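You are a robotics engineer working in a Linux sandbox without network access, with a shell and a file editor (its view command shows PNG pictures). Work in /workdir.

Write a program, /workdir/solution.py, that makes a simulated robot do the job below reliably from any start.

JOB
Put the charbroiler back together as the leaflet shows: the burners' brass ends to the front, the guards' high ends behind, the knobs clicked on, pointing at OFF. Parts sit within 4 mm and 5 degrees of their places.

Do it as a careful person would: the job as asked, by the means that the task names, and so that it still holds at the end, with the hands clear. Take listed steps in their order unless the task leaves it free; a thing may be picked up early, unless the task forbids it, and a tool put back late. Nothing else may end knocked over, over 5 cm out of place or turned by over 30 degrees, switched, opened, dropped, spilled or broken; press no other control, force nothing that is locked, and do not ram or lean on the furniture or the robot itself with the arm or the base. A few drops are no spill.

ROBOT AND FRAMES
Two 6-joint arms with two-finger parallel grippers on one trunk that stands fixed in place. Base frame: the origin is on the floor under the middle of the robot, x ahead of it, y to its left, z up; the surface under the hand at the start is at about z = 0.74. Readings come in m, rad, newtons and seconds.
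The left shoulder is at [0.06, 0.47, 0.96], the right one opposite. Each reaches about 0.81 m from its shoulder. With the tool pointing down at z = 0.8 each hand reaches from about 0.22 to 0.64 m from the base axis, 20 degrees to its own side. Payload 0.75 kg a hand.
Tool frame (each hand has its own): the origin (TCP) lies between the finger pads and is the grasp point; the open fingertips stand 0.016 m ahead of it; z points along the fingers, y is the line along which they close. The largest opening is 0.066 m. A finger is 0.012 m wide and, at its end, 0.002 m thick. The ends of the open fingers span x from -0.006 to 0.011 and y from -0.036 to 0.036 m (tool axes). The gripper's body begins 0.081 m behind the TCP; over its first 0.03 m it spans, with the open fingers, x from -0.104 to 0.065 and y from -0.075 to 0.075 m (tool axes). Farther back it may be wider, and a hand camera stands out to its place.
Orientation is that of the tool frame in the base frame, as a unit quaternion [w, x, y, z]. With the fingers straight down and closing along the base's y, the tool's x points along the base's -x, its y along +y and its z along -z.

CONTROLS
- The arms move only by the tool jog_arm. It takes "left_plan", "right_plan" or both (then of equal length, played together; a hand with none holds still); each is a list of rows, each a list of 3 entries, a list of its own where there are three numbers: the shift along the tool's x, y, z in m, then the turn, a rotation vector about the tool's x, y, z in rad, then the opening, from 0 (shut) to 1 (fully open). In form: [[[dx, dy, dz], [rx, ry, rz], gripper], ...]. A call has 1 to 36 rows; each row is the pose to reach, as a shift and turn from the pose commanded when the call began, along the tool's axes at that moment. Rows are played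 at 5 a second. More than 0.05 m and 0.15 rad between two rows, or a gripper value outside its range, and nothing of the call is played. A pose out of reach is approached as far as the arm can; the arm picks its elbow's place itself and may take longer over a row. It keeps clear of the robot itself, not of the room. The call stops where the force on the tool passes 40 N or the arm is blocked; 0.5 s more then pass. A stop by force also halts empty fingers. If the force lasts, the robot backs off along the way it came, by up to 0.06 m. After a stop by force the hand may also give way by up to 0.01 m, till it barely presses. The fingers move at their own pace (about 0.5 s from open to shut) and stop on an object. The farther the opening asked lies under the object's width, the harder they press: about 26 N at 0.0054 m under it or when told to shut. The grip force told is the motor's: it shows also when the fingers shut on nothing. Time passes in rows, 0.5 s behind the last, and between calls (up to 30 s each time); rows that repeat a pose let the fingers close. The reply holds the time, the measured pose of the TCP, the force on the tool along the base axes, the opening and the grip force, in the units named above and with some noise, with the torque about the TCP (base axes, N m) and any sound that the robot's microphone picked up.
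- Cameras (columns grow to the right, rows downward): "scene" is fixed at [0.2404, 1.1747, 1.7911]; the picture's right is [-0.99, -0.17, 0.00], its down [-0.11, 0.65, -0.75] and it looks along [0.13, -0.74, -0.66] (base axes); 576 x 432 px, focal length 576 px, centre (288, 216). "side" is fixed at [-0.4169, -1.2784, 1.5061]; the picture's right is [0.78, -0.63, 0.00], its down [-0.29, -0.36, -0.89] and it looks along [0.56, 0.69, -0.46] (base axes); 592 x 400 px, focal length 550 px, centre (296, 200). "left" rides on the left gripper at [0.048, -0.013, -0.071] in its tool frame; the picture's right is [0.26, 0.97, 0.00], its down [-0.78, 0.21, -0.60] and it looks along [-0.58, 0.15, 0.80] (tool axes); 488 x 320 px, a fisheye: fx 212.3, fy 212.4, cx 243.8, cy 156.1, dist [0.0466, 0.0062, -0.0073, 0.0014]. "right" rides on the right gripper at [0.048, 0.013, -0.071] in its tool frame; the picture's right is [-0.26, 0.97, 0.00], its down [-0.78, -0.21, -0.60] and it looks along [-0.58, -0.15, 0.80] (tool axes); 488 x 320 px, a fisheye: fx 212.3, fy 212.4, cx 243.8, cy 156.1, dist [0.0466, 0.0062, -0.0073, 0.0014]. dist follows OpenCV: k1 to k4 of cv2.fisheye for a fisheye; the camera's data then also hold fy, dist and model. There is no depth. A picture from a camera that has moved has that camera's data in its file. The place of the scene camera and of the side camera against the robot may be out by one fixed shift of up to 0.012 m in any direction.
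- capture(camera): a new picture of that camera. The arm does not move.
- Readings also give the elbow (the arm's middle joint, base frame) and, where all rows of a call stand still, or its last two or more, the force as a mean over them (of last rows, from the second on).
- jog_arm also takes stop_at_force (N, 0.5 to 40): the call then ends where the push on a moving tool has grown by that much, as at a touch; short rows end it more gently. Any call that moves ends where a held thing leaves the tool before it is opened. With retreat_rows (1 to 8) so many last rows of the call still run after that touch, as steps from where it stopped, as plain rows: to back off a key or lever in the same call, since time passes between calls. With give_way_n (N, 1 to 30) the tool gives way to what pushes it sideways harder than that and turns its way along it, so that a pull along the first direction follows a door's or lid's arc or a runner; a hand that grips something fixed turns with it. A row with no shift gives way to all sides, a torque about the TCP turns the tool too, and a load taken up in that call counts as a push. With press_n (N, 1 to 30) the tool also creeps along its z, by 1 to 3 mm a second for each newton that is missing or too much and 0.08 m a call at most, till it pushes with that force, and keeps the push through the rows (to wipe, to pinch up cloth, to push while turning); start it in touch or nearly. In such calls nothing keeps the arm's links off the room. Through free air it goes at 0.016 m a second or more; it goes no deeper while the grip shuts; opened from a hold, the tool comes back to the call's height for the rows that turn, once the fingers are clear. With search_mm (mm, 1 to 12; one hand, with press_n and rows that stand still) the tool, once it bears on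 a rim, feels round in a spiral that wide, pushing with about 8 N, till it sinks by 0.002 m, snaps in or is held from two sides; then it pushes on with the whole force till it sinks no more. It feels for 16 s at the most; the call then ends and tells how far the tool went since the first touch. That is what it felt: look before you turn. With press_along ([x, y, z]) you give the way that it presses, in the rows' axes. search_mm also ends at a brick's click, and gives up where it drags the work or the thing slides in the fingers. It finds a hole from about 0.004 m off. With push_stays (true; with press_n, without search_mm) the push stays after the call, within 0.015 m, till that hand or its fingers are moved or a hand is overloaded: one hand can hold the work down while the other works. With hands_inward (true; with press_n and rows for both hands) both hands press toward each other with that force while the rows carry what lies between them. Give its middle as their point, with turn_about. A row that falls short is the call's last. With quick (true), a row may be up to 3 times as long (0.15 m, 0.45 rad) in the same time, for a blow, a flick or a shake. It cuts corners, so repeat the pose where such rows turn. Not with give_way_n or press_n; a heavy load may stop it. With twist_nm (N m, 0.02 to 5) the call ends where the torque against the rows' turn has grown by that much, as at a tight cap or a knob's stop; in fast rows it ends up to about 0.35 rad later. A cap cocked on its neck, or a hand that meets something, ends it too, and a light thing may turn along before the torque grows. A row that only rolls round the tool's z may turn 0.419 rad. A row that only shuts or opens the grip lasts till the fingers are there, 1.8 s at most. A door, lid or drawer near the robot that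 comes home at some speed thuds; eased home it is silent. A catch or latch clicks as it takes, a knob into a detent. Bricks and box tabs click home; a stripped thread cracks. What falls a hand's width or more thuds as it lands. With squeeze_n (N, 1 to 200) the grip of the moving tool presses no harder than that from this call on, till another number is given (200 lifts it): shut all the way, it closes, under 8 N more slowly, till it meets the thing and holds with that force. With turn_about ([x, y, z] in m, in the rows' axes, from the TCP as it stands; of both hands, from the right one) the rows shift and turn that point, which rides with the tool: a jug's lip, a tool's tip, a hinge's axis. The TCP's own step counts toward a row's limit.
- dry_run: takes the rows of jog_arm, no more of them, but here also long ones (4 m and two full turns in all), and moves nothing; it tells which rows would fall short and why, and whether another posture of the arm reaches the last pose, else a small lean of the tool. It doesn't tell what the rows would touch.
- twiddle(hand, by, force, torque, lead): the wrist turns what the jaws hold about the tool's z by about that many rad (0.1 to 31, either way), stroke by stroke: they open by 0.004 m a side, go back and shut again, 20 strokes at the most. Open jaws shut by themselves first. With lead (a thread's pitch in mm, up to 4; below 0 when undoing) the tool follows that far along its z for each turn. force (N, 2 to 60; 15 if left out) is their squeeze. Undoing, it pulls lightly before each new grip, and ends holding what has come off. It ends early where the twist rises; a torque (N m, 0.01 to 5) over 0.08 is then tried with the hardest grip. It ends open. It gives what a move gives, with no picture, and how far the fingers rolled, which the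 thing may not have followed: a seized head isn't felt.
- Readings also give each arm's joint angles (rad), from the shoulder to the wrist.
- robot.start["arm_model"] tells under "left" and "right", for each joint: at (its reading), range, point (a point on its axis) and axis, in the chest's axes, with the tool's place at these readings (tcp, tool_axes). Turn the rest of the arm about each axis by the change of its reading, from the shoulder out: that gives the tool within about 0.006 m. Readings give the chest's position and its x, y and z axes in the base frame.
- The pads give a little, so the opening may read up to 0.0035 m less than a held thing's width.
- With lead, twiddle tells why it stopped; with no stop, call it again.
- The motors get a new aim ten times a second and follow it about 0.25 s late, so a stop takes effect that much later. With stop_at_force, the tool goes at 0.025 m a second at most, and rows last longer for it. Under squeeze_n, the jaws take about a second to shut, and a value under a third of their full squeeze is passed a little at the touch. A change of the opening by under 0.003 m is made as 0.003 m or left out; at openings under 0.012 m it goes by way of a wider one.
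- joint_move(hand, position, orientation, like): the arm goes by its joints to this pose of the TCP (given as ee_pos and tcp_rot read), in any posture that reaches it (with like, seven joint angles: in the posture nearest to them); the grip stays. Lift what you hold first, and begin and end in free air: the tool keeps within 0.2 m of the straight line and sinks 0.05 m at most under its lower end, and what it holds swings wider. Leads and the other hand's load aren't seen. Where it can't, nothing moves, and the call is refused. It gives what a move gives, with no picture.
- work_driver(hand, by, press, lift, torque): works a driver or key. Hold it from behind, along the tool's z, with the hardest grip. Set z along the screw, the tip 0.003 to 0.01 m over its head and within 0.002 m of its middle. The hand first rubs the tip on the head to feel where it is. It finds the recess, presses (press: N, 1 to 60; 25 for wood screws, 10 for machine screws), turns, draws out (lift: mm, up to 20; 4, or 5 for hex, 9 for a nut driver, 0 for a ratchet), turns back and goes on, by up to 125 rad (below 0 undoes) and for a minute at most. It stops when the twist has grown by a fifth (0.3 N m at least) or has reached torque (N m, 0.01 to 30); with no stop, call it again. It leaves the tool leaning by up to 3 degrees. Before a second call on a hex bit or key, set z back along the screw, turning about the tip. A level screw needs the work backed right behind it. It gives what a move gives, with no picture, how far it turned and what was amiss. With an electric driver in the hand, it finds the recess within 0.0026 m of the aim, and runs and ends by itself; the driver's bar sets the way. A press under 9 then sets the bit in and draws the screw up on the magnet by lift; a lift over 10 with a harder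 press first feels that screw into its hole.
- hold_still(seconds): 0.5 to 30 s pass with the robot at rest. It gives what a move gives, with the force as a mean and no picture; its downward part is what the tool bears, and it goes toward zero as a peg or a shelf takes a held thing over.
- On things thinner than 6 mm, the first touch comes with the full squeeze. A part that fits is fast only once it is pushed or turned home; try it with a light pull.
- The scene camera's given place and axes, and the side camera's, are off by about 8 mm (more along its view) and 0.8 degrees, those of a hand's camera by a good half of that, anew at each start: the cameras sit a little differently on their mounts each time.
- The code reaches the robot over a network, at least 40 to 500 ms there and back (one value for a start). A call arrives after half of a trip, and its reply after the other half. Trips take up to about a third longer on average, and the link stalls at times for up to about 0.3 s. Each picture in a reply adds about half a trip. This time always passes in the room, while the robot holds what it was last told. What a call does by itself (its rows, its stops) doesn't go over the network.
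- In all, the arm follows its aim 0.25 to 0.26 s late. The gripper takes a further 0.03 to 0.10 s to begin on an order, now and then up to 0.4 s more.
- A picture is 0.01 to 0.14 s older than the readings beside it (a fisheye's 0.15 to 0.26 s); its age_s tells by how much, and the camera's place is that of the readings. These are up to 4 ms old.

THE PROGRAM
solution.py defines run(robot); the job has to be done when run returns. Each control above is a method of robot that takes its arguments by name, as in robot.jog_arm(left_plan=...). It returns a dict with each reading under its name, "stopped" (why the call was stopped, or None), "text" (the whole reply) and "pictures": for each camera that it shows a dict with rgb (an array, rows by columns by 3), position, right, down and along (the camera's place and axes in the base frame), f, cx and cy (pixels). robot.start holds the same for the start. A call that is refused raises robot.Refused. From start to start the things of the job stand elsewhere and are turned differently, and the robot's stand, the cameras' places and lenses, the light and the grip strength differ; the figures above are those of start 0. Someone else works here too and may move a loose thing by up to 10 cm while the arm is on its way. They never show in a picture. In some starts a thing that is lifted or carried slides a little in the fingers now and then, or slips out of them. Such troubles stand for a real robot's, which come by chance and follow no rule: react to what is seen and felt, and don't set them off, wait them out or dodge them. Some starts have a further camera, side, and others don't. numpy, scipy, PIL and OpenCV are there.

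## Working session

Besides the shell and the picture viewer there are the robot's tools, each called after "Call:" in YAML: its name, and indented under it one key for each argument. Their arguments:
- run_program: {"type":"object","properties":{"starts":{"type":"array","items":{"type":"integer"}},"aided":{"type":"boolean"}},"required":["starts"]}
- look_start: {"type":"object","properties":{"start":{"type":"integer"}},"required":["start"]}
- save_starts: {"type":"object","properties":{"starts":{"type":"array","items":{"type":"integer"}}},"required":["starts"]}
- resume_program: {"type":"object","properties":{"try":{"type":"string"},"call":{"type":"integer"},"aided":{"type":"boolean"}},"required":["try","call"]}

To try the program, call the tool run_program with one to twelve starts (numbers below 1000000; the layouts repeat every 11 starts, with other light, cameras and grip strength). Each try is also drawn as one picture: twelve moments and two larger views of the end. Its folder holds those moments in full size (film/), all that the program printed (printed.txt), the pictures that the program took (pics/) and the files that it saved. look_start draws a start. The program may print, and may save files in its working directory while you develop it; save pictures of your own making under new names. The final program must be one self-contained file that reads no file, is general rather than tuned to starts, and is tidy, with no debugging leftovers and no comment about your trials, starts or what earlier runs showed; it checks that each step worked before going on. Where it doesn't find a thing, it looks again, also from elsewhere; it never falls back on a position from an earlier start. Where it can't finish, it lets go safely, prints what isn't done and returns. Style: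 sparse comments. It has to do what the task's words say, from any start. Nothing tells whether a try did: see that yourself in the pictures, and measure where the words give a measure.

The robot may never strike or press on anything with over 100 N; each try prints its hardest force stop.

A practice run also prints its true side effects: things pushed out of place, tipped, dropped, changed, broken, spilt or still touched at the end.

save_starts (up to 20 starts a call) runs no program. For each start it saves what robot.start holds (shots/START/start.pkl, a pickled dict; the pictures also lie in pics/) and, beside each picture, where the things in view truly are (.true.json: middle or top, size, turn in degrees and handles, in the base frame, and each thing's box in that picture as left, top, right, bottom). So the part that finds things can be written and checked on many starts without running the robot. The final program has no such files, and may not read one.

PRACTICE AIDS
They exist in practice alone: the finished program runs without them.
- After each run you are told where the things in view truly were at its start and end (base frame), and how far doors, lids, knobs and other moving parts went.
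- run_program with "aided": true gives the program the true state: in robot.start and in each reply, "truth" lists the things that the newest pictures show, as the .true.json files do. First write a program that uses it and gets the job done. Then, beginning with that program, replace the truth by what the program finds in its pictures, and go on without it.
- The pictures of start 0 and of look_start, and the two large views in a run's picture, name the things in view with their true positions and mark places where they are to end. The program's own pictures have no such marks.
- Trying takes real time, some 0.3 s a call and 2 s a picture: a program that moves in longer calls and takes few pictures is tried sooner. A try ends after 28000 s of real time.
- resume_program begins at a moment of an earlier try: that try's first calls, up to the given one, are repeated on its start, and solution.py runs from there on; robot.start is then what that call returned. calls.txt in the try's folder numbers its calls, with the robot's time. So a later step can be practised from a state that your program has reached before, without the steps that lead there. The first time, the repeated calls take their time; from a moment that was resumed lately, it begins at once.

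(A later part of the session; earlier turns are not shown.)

View /workdir/view/a.png

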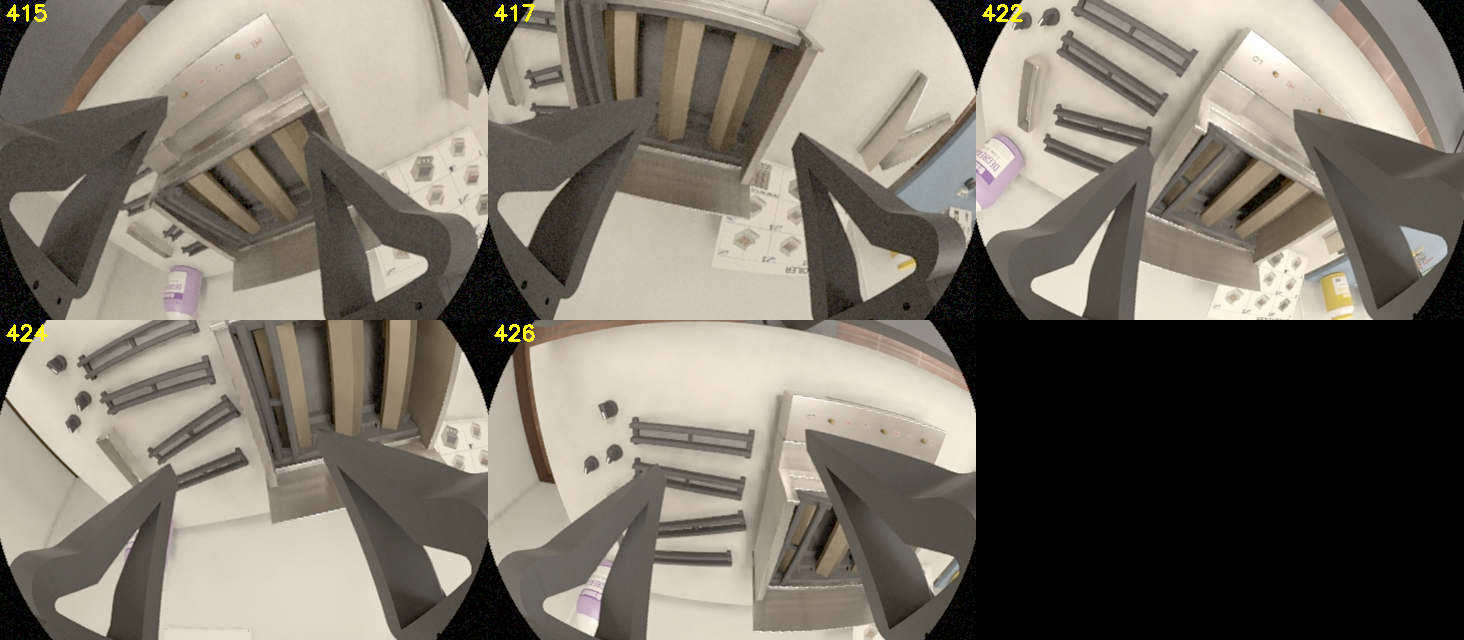

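```bash
cd /workdir && wc -l src/* && cat src/h_job*
```

```text
   174 src/a_geom.py
   186 src/b_shapes.py
   215 src/c_vision.py
   101 src/d_search.py
   323 src/e_arm.py
   326 src/f_bench.py
   386 src/g_plan.py
   483 src/h_job.py
  2194 total


# ---------------------------------------------------------------- the job

# Hand poses as x, y (to the hand's own side), z, yaw and forward lean.
PARK = (0.26, 0.50, 1.08, 0, 0)
SURVEY = ((0.33, 0.14, 1.06, -50, 0), (0.44, 0.10, 1.08, 0, 10), (0.30, 0.20, 1.06, -20, -10),
          (0.36, 0.36, 1.08, -95, 5), (0.56, 0.34, 1.08, 0, 15), (0.42, 0.38, 1.08, 0, 0),
          (0.28, 0.40, 1.08, 0, -15), (0.30, 0.62, 1.08, 0, -5), (0.48, 0.62, 1.08, 0, 10), (0.60, 0.46, 1.08, 0, 15))
FARTHER = ((0.66, 0.50, 1.03, -20, 25), (0.67, 0.36, 1.05, 0, 30), (0.62, 0.22, 1.07, 10, 30),
           (0.45, 0.45, 1.0, 60, 0), (0.36, 0.55, 1.0, -60, 0), (0.30, 0.28, 1.02, 40, -10))


def posture(arm, x, y, z, yaw, lean):
    return arm.joints(frame((x, y * arm.side, z), rz(yaw * arm.side * DEG) @ ry(-lean * DEG) @ DOWN))


class Job:
    def __init__(self, robot):
        self.bench = Bench(robot)

    def holder(self):
        return next((arm for arm in self.bench.arms if arm.part), None)

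    def loose(self, kind):
        return [part for part in self.bench.parts if part.kind is kind and part.seat is None]

    def free_seats(self, kind):
        """The seats to fill next: from the sides to the middle, which leaves the hand most room."""
        free = [k for k in range(len(kind.seats)) if all(p.seat != k for p in self.bench.parts if p.kind is kind)]
        return [k for k in free if kind is KNOB or k // 2 == free[0] // 2]

    def first_step(self, part, *options):
        """How the first workable plan begins. Each option gives the seats to aim for and the slack in mm."""
        plans = (Plan(self.bench, part, seats, slack * MM) for seats, slack in options)
        return next((plan.steps[0] for plan in plans if plan.steps), None)

    # getting about

    def travel(self, arm, q):
        arm.anchor()
        if q[1] < arm.q[1] - 0.03:
            arm.heave()
        arm.move(find_route(self.bench, arm, q))

    def park(self, arm):
        if norm(arm.q - posture(arm, *PARK)) > 0.3:
            self.travel(arm, posture(arm, *PARK))

    def go(self, arm, q):
        for other in self.bench.arms:
            if other is not arm:
                self.park(other)
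        self.travel(arm, q)

    # finding things

    def survey(self):
        bench, albums = self.bench, {}
        for arm in bench.arms:
            arm.anchor()
            arm.move([posture(arm, *PARK)])
        guesses = bench.guess_body()[:5]
        for arm in bench.arms:
            shots = albums[arm] = []
            for place in SURVEY:
                arm.move([posture(arm, *place)])
                shots.append((arm.q, bench.capture(arm.hand)))
            arm.move([posture(arm, *PARK)])
            bench.find_mount(arm, [pic for _, pic in shots[:4]])
            for _, pic in shots:
                bench.hide_fingers(pic, arm)
            if not any(bench.adopt(arm, shots, body) for body in guesses):
                raise Halted('the charbroiler was not found')
            guesses = [bench.body]
        bench.recentre()
        views = [view for album in albums.items() for view in bench.views_of(*album)]
        bench.search_table(views)
        if any(map(bench.missing, KINDS)):
            bench.search_table(views + self.tour(itertools.product(bench.arms, FARTHER)))
        bench.set_bounds()

    def tour(self, stops):
        views = []
        for arm, place in stops:
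            if arm.grip < 1:
                arm.set_fingers(FULL_OPENING)
            self.go(arm, posture(arm, *place))
            views.append(self.bench.look(arm))
        return views

    def look_round(self):
        self.bench.search_table(self.tour(itertools.product(self.bench.arms, SURVEY + FARTHER)))

    def look_for(self, lost):
        """Finds a lost part again: from the nearest stops, then from close by, then from everywhere."""
        bench, near, kind = self.bench, lost.pose[:3, 3], lost.kind
        bench.parts.remove(lost)
        known = list(bench.parts)
        stops = list(itertools.product(bench.arms, SURVEY + FARTHER))
        away = lambda stop: norm(carry(stop[0].tool(posture(stop[0], *stop[1])), np.array([-0.1, 0, 0.28])) - near)
        nearest = sorted(stops, key=away)[:5]
        views = self.tour(stop for stop in stops if stop in nearest)
        bench.search_near(views, lost)
        if bench.missing(kind):
            views = self.tour(stop for stop in stops if stop not in nearest) + views
            bench.search_near(views, lost)
        if bench.missing(kind):
            bench.search_table(views)
        for part in bench.parts:
            if part not in known and part.kind is kind:
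                part.fresh, part.spoilt = True, lost.spoilt

    def confirm(self, part, arm):
        """Looks at a part before touching it; False if it lies so differently that the plan must change.
        One close look cannot tell how far a long part has been moved, so such a part is searched for anew."""
        planned, kind, variants = part.pose, part.kind, [np.eye(4)]
        suspect = part.level and not part.fresh
        if kind is KNOB and part.level:
            variants = [frame(R=rz(a * DEG)) for a in range(0, 360, 45)]
        elif suspect:
            variants += [frame((x * MM, 0, 0)) for x in both_ways((25, 50, 75, 100))]
        along = 1.5 if kind is GUARD else 10
        doubt = spread((along, 10, 1), (0.5, 0.5, 20 if kind is KNOB else 4)) if part.level else spread(1.5, 1)
        least, bias = 0.4 if part.level else 0.3, 1.5 if kind is KNOB else 5
        found = self.bench.measure(part, arm, self.bench.look(arm), doubt, variants, least, bias)
        moved = np.abs(kind.misfit(part.pose, planned)).max() > 8 * MM
        if not found or moved and suspect and kind is not KNOB:
            raise Lost(part, 'is not where it was seen')
        return not moved

    # taking

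    def fetch(self, kind):
        """Takes the handiest loose part, or draws one closer."""
        bench = self.bench
        awkward = {part: min(strain(arm.joints(part.pose @ kind.grasps)).min() for arm in bench.arms)
                   for part in self.loose(kind)}
        parts = sorted(awkward, key=lambda part: (part.on_table(), awkward[part]))
        if not parts[0].on_table():
            parts = parts[:1]
        for limit, slack in ((1.5 if kind in (GRATE, RADIANT) else 6, 0), (np.inf, 0), (np.inf, 3)):
            for part in parts:
                drawing = limit < np.inf and part.on_table() and kind is not KNOB
                direct = not drawing or awkward[part] <= limit or part.balks
                stance = direct and self.first_step(part, (self.free_seats(kind), slack))
                if stance:
                    return self.carry_out(self.take, part, stance)
                rake = Rake(bench, part) if drawing else None
                if rake and rake.tools:
                    return self.rake(part, rake)
        raise Halted(f'no {kind.name} can be taken')

    def take(self, part, stance):
        bench, arm, kind = self.bench, stance.arm, part.kind
        relative = inv(part.pose) @ stance.pose @ stance.grasp
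        goal = lambda height: shifted(part.pose @ relative, height * way_out(part.pose @ relative))
        arm.set_fingers(stance.opening)
        self.go(arm, arm.joints(shifted(goal(0), stance.hover * UP)))
        if not self.confirm(part, arm):
            return
        above = kind.shape.high[2] - carry(relative, FINGERTIP)[2] + 9 * MM
        arm.creep(goal(above))
        if not bench.measure(part, arm, bench.look(arm), spread((2, 2, 1), (0.5, 0.5, 6 if kind is KNOB else 1)), least=0.37):
            raise Lost(part, 'is not where it was seen')
        arm.creep(goal(above - 5 * MM), upright=0.5, tolerance=MM)
        arm.creep(goal(0), tolerance=1.2 * MM, touching=True)
        if arm.tool()[2, 3] - goal(0)[2, 3] > 4 * MM:
            raise Halted(f'the fingers did not get down beside a {kind.name}')
        arm.set_fingers(0)
        if abs(arm.opening - stance.width) > 5.5 * MM or arm.opening < MM:
            arm.set_fingers(stance.opening)
            raise Halted(f'the fingers missed a {kind.name}')
        gripped, lift = goal(0), [goal(12 * MM), shifted(goal(0), stance.hover * UP)]
        part.rested, part.home, part.fresh = part.pose, part.pose if part.on_table() else part.home, False
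        arm.hold(part, inv(stance.grasp), stance.width)
        for tool in lift:
            arm.creep(tool)
        bench.look(arm)
        if arm.load_support < 0.25 or kind in (BURNER, GRATE) and differs(arm.held, arm.taken, 10, 8):
            arm.creep(gripped, touching=True)
            self.let_go(arm, stance, part.rested)
            raise Lost(part, 'does not hang right in the fingers')

    def rake(self, part, rake):
        bench, arm, planned = self.bench, rake.arm, part.pose
        arm.set_fingers(rake.opening)
        self.go(arm, arm.joints(shifted(rake.tools[0], 45 * MM * UP)))
        if not self.confirm(part, arm):
            return
        tools = part.pose @ inv(planned) @ np.array(rake.tools)
        above = part.pose[2, 3] + part.kind.shape.high[2] - carry(tools[0], FINGERTIP)[2] + 9 * MM
        arm.creep(shifted(tools[0], max(above, 14 * MM) * UP), upright=0.5, tolerance=2 * MM)
        arm.creep(tools[0], tolerance=2 * MM if rake.gripping else np.inf, touching=True)
        if rake.gripping:
            arm.set_fingers(0)
        last = tools[-1] if self.attempt(arm.move, arm.joints(tools[1:]), SLOW, True) else arm.tool()
        arm.set_fingers(rake.opening)
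        shift = carry(last - tools[0], FINGERTIP) * (1, 1, 0)
        part.pose = shifted(part.pose, shift)
        arm.rise(55 * MM, last)
        lags = [frame(-share * shift @ part.pose[:3, :3], rz(a * DEG)) for share in np.arange(6) / 5 for a in (0, -20, 20)]
        if not bench.measure(part, arm, bench.look(arm), spread((12, 10, 1), (0.5, 0.5, 7)), lags, 0.47):
            raise Lost(part, 'did not follow the fingers')
        part.balks += norm((part.pose - planned)[:3, 3]) < 0.3 * norm(rake.shift)

    # putting

    @staticmethod
    def lead(stance, pose, **options):
        stance.arm.creep(stance.eased(pose) @ inv(stance.arm.held), pose[:3, 3], touching=True, **options)

    def line_up(self, stance, pose, tolerance):
        arm, part = stance.arm, stance.arm.part
        for _ in range(4):
            arm.creep(stance.eased(pose) @ inv(arm.held), pose[:3, 3], 0.4, tolerance)
            self.bench.look(arm)
            if arm.wrenched():
                raise Halted(f'a {part.kind.name} met something on its way')
            if differs(stance.eased(pose), pose, 1, 8):
                raise Halted(f'a {part.kind.name} has swung in the fingers')
            if np.abs(part.kind.misfit(part.pose, stance.eased(pose)) * (1, 1, 0.4)).max() < 1.2 * tolerance:
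                break

    def watch(self, arm):
        """Has the other hand look from the side at how the load hangs."""
        bench, other = self.bench, next(other for other in self.bench.arms if other is not arm)
        q = side_view(bench, other, arm.part)
        if norm(q - other.q) > 0.3:
            other.set_fingers(FULL_OPENING)
            self.travel(other, q)
        bench.measure_across(arm, bench.look(other))

    def square_up(self, stance, seat):
        """Leads a guard, its front a little low, against the back plate, which sets it level and shows where it lies."""
        arm, at = stance.arm, lambda back: seat @ frame((back * MM, 0, 35 * MM), ry(-2 * DEG))
        self.line_up(stance, at(-7), 1.5 * MM)
        for pose in map(at, (8, 13, 18)):
            self.lead(stance, pose)
            if (inv(pose) @ arm.part.pose)[0, 3] < -3 * MM:
                break
        lying, pads = inv(seat) @ arm.part.pose, frame((inv(seat) @ arm.tool() @ PADS)[:3, 3])
        lying = pads @ frame(R=ry(np.arcsin(lying[2, 0]))) @ inv(pads) @ lying
        lying[0, 3] = 1.5 * MM
        arm.hold(arm.part, inv(arm.tool()) @ seat @ lying, arm.width)

    def hang(self, stance):
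        """Sets the raised leg of a tilted guard on its wall, and slides it across until it drops astride."""
        axes = stance.spot.pose[:3, :3] * (1, np.sign(stance.pose[2, 1]), 1)
        at = lambda *offset: shifted(stance.pose, axes @ offset * MM)
        self.square_up(stance, at(0, -3, 0))
        self.lead(stance, at(2, -4, 20))
        self.line_up(stance, at(0, -4, 17), MM)
        for pose in (at(0.5, -4, 8), at(0.5, 4, 8), at(1, 2, -1)):
            self.lead(stance, pose)
        self.bench.look(stance.arm)
        self.watch(stance.arm)
        if GUARD.misfit(stance.arm.part.pose, stance.pose)[:, 2].max() > 7 * MM:
            raise Halted('a guard caught on its wall')

    def passes(self, stance, gate, at):
        """Whether the load gets below a gate at the given depth. Where it catches, it is rubbed sideways."""
        arm, part = stance.arm, stance.arm.part

        def caught():
            self.bench.look(arm)
            return part.kind.misfit(part.pose, stance.pose)[:, 2].max() > gate - 3.5 * MM or arm.wrenched()

        def sunk(aside):
            droop = abs(stance.eased(at(aside))[2, 0]) * part.kind.shape.high[0]
            return shifted(at(aside), -np.clip(droop, 0, max(gate - 9 * MM, 0)) * UP)

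        self.lead(stance, sunk(0))
        if gate < 4 * MM or not caught():
            return True
        off = (part.kind.ends(part.pose) - part.kind.ends(at(0))) @ stance.spot.pose[:3, :3]
        toward, relief = -np.sign(off[off[:, 2].argmax(), 1]), max((part.pose - sunk(0))[2, 3] - 2.5 * MM, 0)
        for aside in (6 * toward, -5 * toward):
            self.lead(stance, shifted(sunk(aside), relief * UP))
            if part.pose[2, 3] < sunk(0)[2, 3] + relief + MM:
                break
        self.lead(stance, sunk(0))
        return not caught()

    def tuck(self, stance, gate):
        """Lowers one end past its guide first and slides it to the wall, so that the other end clears its own.
        Pushing on the wall drives the soft arm sideways, which the aim allows for. Gives the shift that centres the load."""
        arm, seat, kind = stance.arm, stance.spot.pose, stance.arm.part.kind
        inward = 3.5 * np.sign(kind.berths[stance.spot.seat][1])
        at = lambda back, aside, up, pitch: (
            seat @ frame(np.array([way * back, aside + inward, up]) * MM + gate * UP, ry(way * pitch * DEG)) @ inv(seat) @ stance.pose)
        way, tilt = 1, 2.5 * arm.can_lift(arm.q)
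        for push in (4, 5.5, 7):
            self.line_up(stance, at(-4, 0, 9, tilt), 1.5 * MM)
            lying = arm.part.pose[:3, 0]
            if way * lying[2] * (lying @ seat[:3, 0]) > 1.5 * DEG:
                way = -way
                self.lead(stance, at(-4, 0, 9, tilt))
            self.lead(stance, at(-4, 0, -5, tilt))
            self.lead(stance, at(push, 0.8 * (push - 1.5) * way * arm.side, -5, tilt))
            back = np.clip(way * (inv(seat) @ arm.part.pose)[0, 3] / MM + 0.5, push - 4.5, push - 1.5)
            self.lead(stance, at(back, 0, -5, tilt), upright=0.4, tolerance=1.5 * MM)
            if self.passes(stance, gate, lambda aside: at(back, aside, -9.5, 0)):
                return np.clip((inv(seat) @ arm.part.pose)[0, 3] - way * 1.5 * MM, -3 * MM, 3 * MM) * seat[:3, 0]
        raise Halted(f'a {kind.name} keeps catching at an end')

    def thread(self, stance, gate):
        """Lowers the load between two cheeks."""
        arm, kind, held, along = stance.arm, stance.arm.part.kind, stance.arm.held, 0
        at = lambda height, aside: shifted(stance.approach(kind, height), stance.spot.pose[:3, 1] * aside * MM + stance.pose[:3, 0] * along)
        for _ in range(3):
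            self.line_up(stance, at(gate + 4 * MM, 0), 0.8 * MM)
            if self.passes(stance, gate, lambda aside: at(max(gate - 9 * MM, -MM), aside)):
                return
            if differs(arm.held, held, 8, 10):
                break
            misfit = kind.misfit(arm.part.pose, stance.pose)
            along += np.clip(0.3 * (misfit[0, 2] - misfit[1, 2]), -2 * MM, 2 * MM) * (kind is TROUGH)
        raise Halted(f'a {kind.name} keeps catching at a side')

    def lower(self, stance):
        """Lowers the load through each guide of its seat."""
        kind = stance.arm.part.kind
        raised = carry(stance.pose, kind.shape.corners)[:, 2].min() - stance.spot.pose[2, 3]
        for k, gate in enumerate(kind.gates - raised):
            if k == 0 and kind is not TROUGH:
                stance.pose = shifted(stance.pose, self.tuck(stance, gate))
            elif gate > MM:
                self.thread(stance, gate)
            else:
                return self.line_up(stance, stance.pose, 0.8 * MM)
        if kind is GRATE:
            self.lead(stance, shifted(stance.pose, 3 * MM * UP), upright=0.4, tolerance=0.8 * MM)
        self.lead(stance, stance.pose)

    def press_on(self, stance):
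        """Sets a knob on its stem and pushes until it snaps home."""
        arm, seat = stance.arm, stance.pose
        for force, search in ((20, 3), (26, 5), (30, 7)):
            if arm.part.pose[2, 3] > seat[2, 3] + 5 * MM or force == 30:
                self.line_up(stance, shifted(seat, (KNOB.gates[0] + 3 * MM) * UP), 0.7 * MM)
            reply = arm.send([arm.command] * 4, press_n=force, press_along=(-arm.tool()[2, :3]).tolist(), search_mm=search)
            self.bench.look(arm)
            if 'snap' in reply['text'].partition('heard')[2]:
                return
        raise Halted('a knob does not snap onto its stem')

    def put(self, part, stance):
        bench, arm, seat, kind = self.bench, stance.arm, stance.spot.seat, part.kind
        self.go(arm, arm.joints(stance.approach(kind, stance.hover) @ inv(arm.held)))
        bench.look(arm)
        if kind is GUARD and seat is not None:
            self.watch(arm)
        if differs(arm.held, inv(stance.grasp), 4, 4):
            return
        stance.find_leeway(bench)
        if seat is None:
            self.line_up(stance, shifted(stance.pose, 9 * MM * UP), 2 * MM)
            self.lead(stance, stance.pose, tolerance=1.5 * MM)
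        else:
            {KNOB: self.press_on, GUARD: self.hang}.get(kind, self.lower)(stance)
        self.let_go(arm, stance, min((stance.spot.pose @ turn for turn in kind.turns), key=lambda T: norm(T - stance.pose)))
        part.level = seat is None
        if seat is None:
            if kind is GUARD:
                self.go(arm, viewpoints(bench, arm, part)[0])
            if not bench.measure(part, arm, bench.look(arm), spread((4, 4, 1), (0.5, 0.5, 4))):
                raise Lost(part, 'is not where it was set down')
        elif self.sits(part, arm):
            part.seat = seat

    @staticmethod
    def let_go(arm, stance, pose):
        arm.part.pose, tool = pose, arm.tool()
        arm.hold(None)
        arm.set_fingers(stance.opening)
        arm.rise(25 * MM, tool)
        arm.rise(max(stance.hover, 45 * MM), tool)

    def sits(self, part, arm):
        """Whether a part that has been let go over its seat lies in it."""
        bench, kind, wanted = self.bench, part.kind, part.pose
        for q in viewpoints(bench, arm, part)[:2]:
            self.go(arm, q)
            part.pose = wanted
            if bench.measure(part, arm, bench.look(arm), spread((2, 2.5, 1.5), (4, 1, 1.2)), kind.perches(), 0.28):
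                if np.abs(kind.misfit(part.pose, wanted)).max() < 3.4 * MM and not differs(part.pose, wanted, 3.6, 4.5):
                    part.pose = levelled(part.pose, wanted[2, 3])
                    return True
        return False

    # the whole

    def recover(self, trouble):
        """Gets the hands back into free air, and finds a lost part again."""
        bench = self.bench
        for arm in bench.arms:
            if isinstance(trouble, Lost) and arm.part is trouble.part:
                arm.hold(None)
            if arm.tool()[2, 3] < 1.0:
                self.attempt(arm.rise, 45 * MM)
        if isinstance(trouble, Lost):
            self.look_for(trouble.part)

    def carry_out(self, step, part, stance):
        """A grasp with which a step fails is shunned for such steps in later plans."""
        try:
            step(part, stance)
        except Halted:
            part.spoilt.append((stance.arm, stance.grasp, None if step == self.take else stance.spot.seat is not None))
            raise

    def advance(self, kind):
        holder = self.holder()
        if holder:
            part, seats = holder.part, self.free_seats(kind)
            stance = self.first_step(part, (seats, 0), ([], 0), (seats, 3), ([], 5))
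            if stance:
                return self.carry_out(self.put, part, stance)
            self.set_down(holder)
            if not self.bench.measure(part, holder, self.bench.look(holder), spread((4, 4, 6), (10, 3, 3))):
                raise Lost(part, 'is not where it was set down')
        elif self.loose(kind):
            self.fetch(kind)
        else:
            self.look_round()
            if not self.loose(kind):
                raise Halted(f'a {kind.name} is missing')

    def install(self, kind):
        """Seats all parts of a kind; False if too much goes wrong."""
        setbacks, trouble = 0, None
        for _ in range(20 + 10 * len(kind.seats)):
            try:
                if trouble:
                    pending, trouble = trouble, None
                    self.recover(pending)
                self.advance(kind)
            except Halted as error:
                print(error)
                setbacks, trouble = setbacks + 1, error
            if not self.free_seats(kind) or setbacks > 9:
                break
        return not self.free_seats(kind)

    def set_down(self, arm):
        """Lowers the load straight down until it bears, and lets go."""
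        part = arm.part
        self.attempt(arm.creep, shifted(self.bench.fallen(part), -MM * UP) @ inv(arm.held))
        part.level = False
        arm.hold(None)
        arm.set_fingers(arm.opening + 8 * MM)
        arm.rise(60 * MM)

    def free_hand(self, arm):
        stance = arm.part and self.first_step(arm.part, ([], 0), ([], 5))
        if stance:
            self.attempt(self.put, arm.part, stance)
        if arm.part:
            self.set_down(arm)

    @staticmethod
    def attempt(step, *arguments):
        try:
            step(*arguments)
        except Halted as error:
            print(error)
            return False
        return True

    def run(self):
        if self.attempt(self.survey):
            all(map(self.install, KINDS))
            for arm in self.bench.arms:
                self.attempt(self.free_hand, arm)
            for arm in self.bench.arms:
                self.attempt(self.park, arm)
        left = [f'{kind.name}s' for kind in KINDS if self.free_seats(kind)]
        print('not done: ' + ', '.join(left) if left else 'all parts are in place')


def run(robot):
    Job(robot).run()
```

```bash
cd /workdir && cat src/f_bench*
```

```text
# ---------------------------------------------------------------- what is known of the bench

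class Part:
    def __init__(self, kind, pose, level=True):
        self.kind, self.pose, self.level = kind, pose, level
        self.home = pose if self.on_table() else None
        self.rested, self.seat, self.spoilt, self.balks, self.fresh = pose, None, [], 0, False

    def on_table(self):
        return self.level and self.pose[2, 3] < TABLE + 0.01

    def points(self):
        return carry(self.pose, self.kind.points)


class View:
    def __init__(self, pic, arm):
        self.pic, self.camera, self.cov = pic, arm.camera(), arm.camera_cov()


def levelled(T, z):
    return flat(T[0, 3], T[1, 3], yaw_of(T), z)


def differs(a, b, shift, turn):
    d = untwist(inv(a) @ b)
    return norm(d[:3]) > shift * MM or norm(d[3:]) > turn * DEG


def stand_gap(P):
    out = np.abs(P) - STAND
    return (norm(np.maximum(out, 0), axis=1) + np.minimum(out.max(1), 0)).min()


class Bench:
    SLIPS = ([(0, 0, swing) for swing in (0, -4, 4)],
             [(0, 0, swing) for swing in (-8, 8, -13, 13, -19, 19)] + [(-8, 0, 0), (8, 0, 0), (0, 6, 0)])

    def __init__(self, robot):
        self.robot = robot
        self.arms = [Arm(robot, hand) for hand in HANDS]
        self.body, self.parts = None, []
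        self.far, self.wide = dict.fromkeys(SIDES, 0.75), 0.85

    def solids(self, skip=None):
        return [(BODY, self.body)] + [(part.kind.shape, part.pose) for part in self.parts if part is not skip]

    def gap(self, P, skip=None, reach=30 * MM):
        """Least distance of points from the body and the parts, up to reach."""
        least, low, high = reach, P.min(0), P.max(0)
        for shape, pose in self.solids(skip):
            corners = carry(pose, shape.corners)
            if (corners.min(0) < high + least).all() and (corners.max(0) > low - least).all():
                Q = carry(inv(pose), P)
                Q = Q[((Q > shape.low - abs(least)) & (Q < shape.high + abs(least))).all(1)]
                if len(Q):
                    least = min(least, shape.distance(Q).min())
        return least

    def bounds(self, P):
        """Least distance of points from the table, the robot's stand and what stands behind the parts."""
        height, across = P[:, 2] - TABLE, carry(inv(self.body), P)[:, 1]
        far = np.select([across > OUTER, across < -OUTER], [self.far[1], self.far[-1]], 1.0)
        behind = 0.87 * (far + 0.014 + 0.55 * height - P[:, 0])
        return min(height.min(), behind.min(), (self.wide - np.abs(P[:, 1])).min(), stand_gap(P))

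    def set_bounds(self):
        """The hands stay over the part of the table that the parts have shown to be free."""
        P = np.vstack([part.points() for part in self.parts] + [carry(self.body, BODY.corners) - (0.05, 0, 0)])
        self.far = {s: P[s * (P[:, 1] - self.body[1, 3]) > 0, 0].max() for s in SIDES}
        self.wide = max(0.8, np.abs(P[:, 1]).max() + 0.02)

    def fallen(self, part):
        """Where a part would come to bear if it went straight down."""
        P, drop = part.points(), 0
        while min(self.gap(P - drop * UP, part), P[:, 2].min() - drop - TABLE) > 3 * MM:
            drop += 2 * MM
        return shifted(part.pose, -(drop + 2 * MM) * UP)

    def room(self, arm, q, opening, part=None, held=None, reach=25 * MM):
        """Clearance of the hand, its load and the forearm from all but the given part."""
        tool, fingers = arm.tool(q), np.vstack(fingers_at(opening))
        groups = [(carry(tool, fingers), 0), (carry(tool, PALM_POINTS), 3 * MM), (arm.forearm(q), 50 * MM)]
        if held is not None:
            groups.append((carry(tool @ held, part.kind.points), 0))
        # The robot guards its stand by the pose that it is told, not by the true one.
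        least = min(reach, stand_gap(carry(chain(q)[0], np.vstack([fingers, PALM_POINTS])) + arm.shoulder) - 20 * MM)
        for P, padding in groups:
            least = min(least, self.bounds(P) - padding)
            if least > 0:
                least = self.gap(P, part, least + padding) - padding
        return least

    # single pictures

    def capture(self, camera):
        return Picture(self.robot.capture(camera=camera)['pictures'][camera])

    def fit(self, view, shape, pose, cov, skip=None, **options):
        into = inv(view.camera)
        A = adjoint(inv(into @ pose))
        others = [(s, into @ T) for s, T in self.solids(skip) if s is not shape or shape is not BODY]
        return Fit(view.pic, shape, into @ pose, cov + A @ view.cov @ A.T, others, **options)

    def sight(self, arm, fit, pose, freedom=np.zeros((6, 6))):
        """Calibrates an arm from a thing whose pose is known but for some freedom."""
        A = adjoint(inv(fit.pose))
        info = fit.info @ np.linalg.inv(np.eye(6) + freedom @ fit.info)
        arm.calibrate(pose @ inv(fit.pose), A.T @ info @ A)

    def hide_fingers(self, pic, arm):
        for P in fingers_at(arm.opening):
            pic.hide(carry(inv(arm.mount), P), 3)

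    def look(self, arm):
        pic = self.capture(arm.hand)
        self.hide_fingers(pic, arm)
        if arm.part:
            self.measure_load(arm, pic)
        fit = self.fit(View(pic, arm), BODY, self.body, np.zeros((6, 6)), tries=1500, runs=1)
        if fit.count > 80 and fit.support > 0.33:
            self.sight(arm, fit, self.body)
            if arm.part:
                arm.part.pose = arm.tool() @ arm.held
        return View(pic, arm)

    def measure_load(self, arm, pic):
        """Finds how the part lies in the fingers, between which it can slide and swing.
        A guard is seen edge on, which does not show that."""
        part, A, edge_on = arm.part, adjoint(inv(arm.held) @ PADS), arm.part.kind is GUARD
        cov = A @ (spread(0.2, 0.12) if edge_on else spread((3, 0.4, 2), (0.6, 3, 0.3))) @ A.T
        slip = untwist(inv(PADS) @ arm.held @ inv(arm.taken) @ PADS) * (1, 0, 1, 0, 1, 0)
        last = PADS @ twist(slip) @ inv(PADS) @ arm.taken
        if part.kind is BURNER:
            A, last = adjoint(frame(12 * MM * UP)), arm.held
            cov += A @ spread(0, (2.5, 0, 0)) @ A.T
        others = [(shape, inv(arm.camera()) @ T) for shape, T in self.solids(part)]
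        fits = []
        for changes in [[(0, 0, 0)]] if edge_on else self.SLIPS:
            for slide, sink, swing in changes:
                held = PADS @ frame((slide * MM, 0, sink * MM), ry(swing * DEG)) @ inv(PADS) @ last
                fits.append(Fit(pic, part.kind.shape, inv(arm.mount) @ held, cov, others, tries=1500, runs=1))
                fits[-1].merit -= norm((slide, sink, swing)) / 4
            fit = max(fits, key=lambda f: f.merit)
            if fit.support > max(0.85 * arm.load_support, 0.3):
                break
        arm.load_support = fit.support
        if fit.support > 0.25:
            arm.held = arm.mount @ fit.pose
            part.pose = arm.tool() @ arm.held

    def measure_across(self, arm, view):
        """Finds how a part has slipped in one hand, from a picture that the other hand takes from the side."""
        part, A = arm.part, adjoint(inv(arm.held) @ PADS)
        for P in (*fingers_at(arm.opening), PALM_POINTS):
            view.pic.hide(carry(inv(view.camera) @ arm.tool(), P), 2)
        fit = self.fit(view, part.kind.shape, part.pose, A @ spread((5, 0.6, 7), (0.5, 5, 0.3)) @ A.T, part, tries=6000, runs=4)
        if fit.support > 0.4 and fit.count > 60:
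            slip = untwist(inv(arm.tool() @ PADS) @ view.camera @ fit.pose @ inv(arm.held) @ PADS) * (1, 0, 1, 0, 1, 0)
            arm.held = PADS @ twist(slip) @ inv(PADS) @ arm.held
            part.pose = arm.tool() @ arm.held

    def measure(self, part, arm, view, doubt, variants=(np.eye(4),), least=0.4, bias=1.5):
        """Finds a resting part near where it is thought to be; False if it is not there."""
        fits = [self.fit(view, part.kind.shape, part.pose @ T, doubt, part) for T in variants]
        fits[0].merit += bias
        fit = max(fits, key=lambda f: f.merit)
        if fit.support < least or fit.count < 40:
            return False
        if part.level:
            height = part.pose[2, 3]
            self.sight(arm, fit, levelled(view.camera @ fit.pose, height), spread((100, 100, 0.7), (0.3, 0.3, 50)))
            part.pose = levelled(arm.camera() @ fit.pose, height)
        else:
            part.pose = view.camera @ fit.pose
        return True

    # the first survey

    def guess_body(self):
        """Poses of the body as the fixed cameras show it, likeliest first."""
        found = []
        for camera in ('scene', 'side'):
            if camera in self.robot.start['pictures']:
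                pic = self.capture(camera)
                overhead = Overhead([(pic, pic.pose)], (0.1, 0.95), (-0.55, 0.55), 3 * MM)
                for _, T in overhead.find(BODY, np.arange(-12, 13, 3) * DEG, 8):
                    fit = Fit(pic, BODY, inv(pic.pose) @ T, spread((7, 7, 15), (1, 1, 2.5)), tries=2000, runs=1)
                    found.append((fit.support, levelled(pic.pose @ fit.pose, TABLE)))
        return [T for _, T in sorted(found, key=lambda f: -f[0])]

    def find_mount(self, arm, pics):
        """The camera's place on the hand, from the outline of the open fingers."""
        A, nominal = adjoint(arm.mount), inv(arm.mount)
        fits = [Fit(pic, OPEN_FINGERS, nominal, A @ spread((3, 3, 5.5), 0.35) @ A.T, backlit=True) for pic in pics]
        arm.mount = inv(max(fits, key=lambda f: f.support).pose)

    def agreement(self, arm, shots):
        """Calibrates an arm anew from pictures of the body, and tells how well they then agree with it."""
        arm.forget()
        fits = []
        for arm.q, pic in shots:
            known = bool(arm.sights)
            fits.append(self.fit(View(pic, arm), BODY, self.body, np.zeros((6, 6)), tries=4000 if known else 20000, runs=3))
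            if fits[-1].count > (100 if known else 400) and fits[-1].support > 0.37:
                self.sight(arm, fits[-1], self.body)
            arm.local = np.zeros(6)
        return np.average([f.support for f in fits], weights=[(f.count + 1) ** 0.5 for f in fits]) * (len(arm.sights) >= 3)

    def adopt(self, arm, shots, body):
        """Calibrates an arm from its first pictures; False if they do not show the body at the given pose.
        The first picture can lead it astray, so several are tried as the first."""
        self.body, now = body, arm.q
        orders = [shots[k:4] + shots[:k] + shots[4:] for k in range(4)]
        score = self.agreement(arm, max(orders, key=lambda order: self.agreement(arm, order)))
        arm.q = now
        return score > 0.4

    def recentre(self):
        """The fixed cameras place the body only roughly. Shifts it so that the shoulders stand where they should."""
        shift = np.r_[-np.mean([arm.errors[:2] for arm in self.arms], 0), 0]
        self.body = shifted(self.body, shift)
        for arm in self.arms:
            arm.errors[:3] += shift
            arm.sights = [(q, shifted(camera, shift), weight) for q, camera, weight in arm.sights]

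    def views_of(self, arm, shots):
        now, views = arm.q, []
        for arm.q, pic in shots:
            views.append(View(pic, arm))
        arm.q = now
        return views

    @staticmethod
    def best_views(points, views, count):
        def seen(view):
            uv = view.pic.project(carry(inv(view.camera), points))
            shown = view.pic.shows(uv)
            return shown.mean() ** 2 * np.ptp(uv, axis=0).max() if shown.mean() > 0.4 else 0

        return [view for view in sorted(views, key=seen)[-count:] if seen(view)]

    def support(self, part, views, doubt):
        """How well pictures show a part at about its pose, and the pose that they show."""
        fits = [(view, self.fit(view, part.kind.shape, part.pose, doubt, part, tries=600, runs=1))
                for view in self.best_views(part.points(), views, 4)]
        fits = [(view, fit) for view, fit in fits if fit.count]
        if not fits:
            return 0, part.pose
        moves = np.median([untwist(inv(part.pose) @ view.camera @ fit.pose) for view, fit in fits], axis=0)
        return np.mean([fit.support for _, fit in fits]), part.pose @ twist(moves)

    def missing(self, kind):
        return len(kind.seats) - sum(part.kind is kind for part in self.parts)

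    def search_table(self, views, x=(0.12, 0.92), y=(-0.92, 0.88)):
        """Adds the parts that are not accounted for, as far as pictures show them on the table."""
        views = [copy.deepcopy(view) for view in views]
        for view in views:
            for P in BODY_BLOCKS:
                view.pic.hide(carry(inv(view.camera) @ self.body, P), 2)
        overhead = Overhead([(view.pic, view.camera) for view in views], x, y, 2.5 * MM)
        overhead.keep_to_table()
        table = overhead.open
        for kind, least in ((BURNER, 1.0), (GRATE, 0.6), (RADIANT, 0.55), (KNOB, 0.65), (TROUGH, 0.35), (GUARD, 0.35)):
            if not self.missing(kind):
                continue
            overhead.open = table.copy()
            for part in self.parts:
                overhead.blank(part.points())
            rated, doubt = [], spread((8, 3, 0.5), (0.3, 0.3, 25 if kind is KNOB else 2))
            for score, T in overhead.find(kind.shape, kind.yaws, 2 * self.missing(kind) + 4):
                support, T = self.support(Part(kind, T), views, doubt) if score > least else (0, T)
                if support > 0.48:
                    rated.append((support + score / 2, Part(kind, levelled(T, TABLE))))
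            for _, part in sorted(rated, key=lambda r: -r[0]):
                P = part.points()
                if self.missing(kind) and BODY.distance(carry(inv(self.body), P)).min() > -2 * MM and stand_gap(P) > -12 * MM:
                    self.admit(part, views)

    def admit(self, part, views):
        """Adds a part on the table unless another lies there; one that the pictures no longer show has been pushed away."""
        outline = lambda p: cv2.convexHull((p.points()[:, :2] / MM).astype(np.float32))
        share = lambda a, b: cv2.intersectConvexConvex(a, b)[0] / min(cv2.contourArea(a), cv2.contourArea(b))
        rivals = [other for other in self.parts if other.on_table() and share(outline(part), outline(other)) > 0.06]
        if all(self.support(other, views, spread(0.5, 0.2))[0] < 0.42 for other in rivals):
            self.parts = [other for other in self.parts if other not in rivals] + [part]

    def search_near(self, views, lost):
        """Adds a lost part if pictures show it near its last place: on the table, or lying on other things."""
        kind, near = lost.kind, lost.pose[:3, 3]
        window = near[0] + (-0.28, 0.28), near[1] + (-0.28, 0.28)
        twins, rated = [part for part in self.parts if part.kind is kind], []
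        seats = [self.body @ seat for seat in kind.seats]
        hunches = [lost.rested, self.fallen(lost)] + [seat for seat in seats if norm((seat[:3, 3] - near)[:2]) < 0.04]
        for view in self.best_views(near + skin(-90, 90, -90, 90, -60, -60, 30), views, 3):
            overhead = Overhead([(view.pic, view.camera)], *window, 2.5 * MM)
            for twin in twins:
                overhead.blank(carry(twin.pose, kind.points * (1, 0.6, 1)))
            finds = [T for base in (12, 50, 80, 110, 140) for _, T in overhead.find(kind.shape, kind.yaws, 4, TABLE + base * MM)]
            finds = [T for T in finds if norm((T[:3, 3] - near)[:2]) < 0.15 and -14 * MM < self.gap(carry(T, kind.points)) < 20 * MM]
            rated += [self.try_pose(kind, T, view, views) for T in finds + hunches if T[2, 3] > TABLE + 5 * MM]
        support, pose = max(rated, key=lambda r: r[0], default=(0, None))
        if support < 0.62:
            self.search_table(views, *window)
        if support > 0.48 and self.missing(kind):
            flat_places = [levelled(pose, TABLE + height * MM) for height in (0, LEDGE)]
            self.parts.append(next((Part(kind, T) for T in flat_places if not differs(pose, T, 4, 3)), Part(kind, pose, False)))

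    def try_pose(self, kind, guess, view, views):
        """How well pictures show a part resting near a pose, perhaps tilted, and the pose that they show."""
        doubt = spread((10, 5, 10), (4, 3, 25 if kind is KNOB else 2.5))
        fits = (self.fit(view, kind.shape, guess @ frame(R=ry(a * DEG)), doubt, tries=1500, runs=1) for a in (0, -7, 7))
        fit = max(fits, key=lambda f: f.merit)
        part = Part(kind, view.camera @ fit.pose, level=False)
        support, part.pose = self.support(part, views, spread(1.5, 0.8))
        likely = fit.count > (40 if kind is KNOB else 120) and self.rests(part)
        return likely * (support - abs(part.pose[2, 1]) / 4), part.pose

    def rests(self, part):
        """Whether a part could lie as it is said to: touching something, but not in the place of another thing."""
        P = part.points()
        shared = [np.mean(shape.distance(carry(inv(pose), P)) < 3 * MM) for shape, pose in self.solids()]
        return abs(min(self.gap(P), P[:, 2].min() - TABLE)) < 5 * MM and max(shared) < 0.3
```

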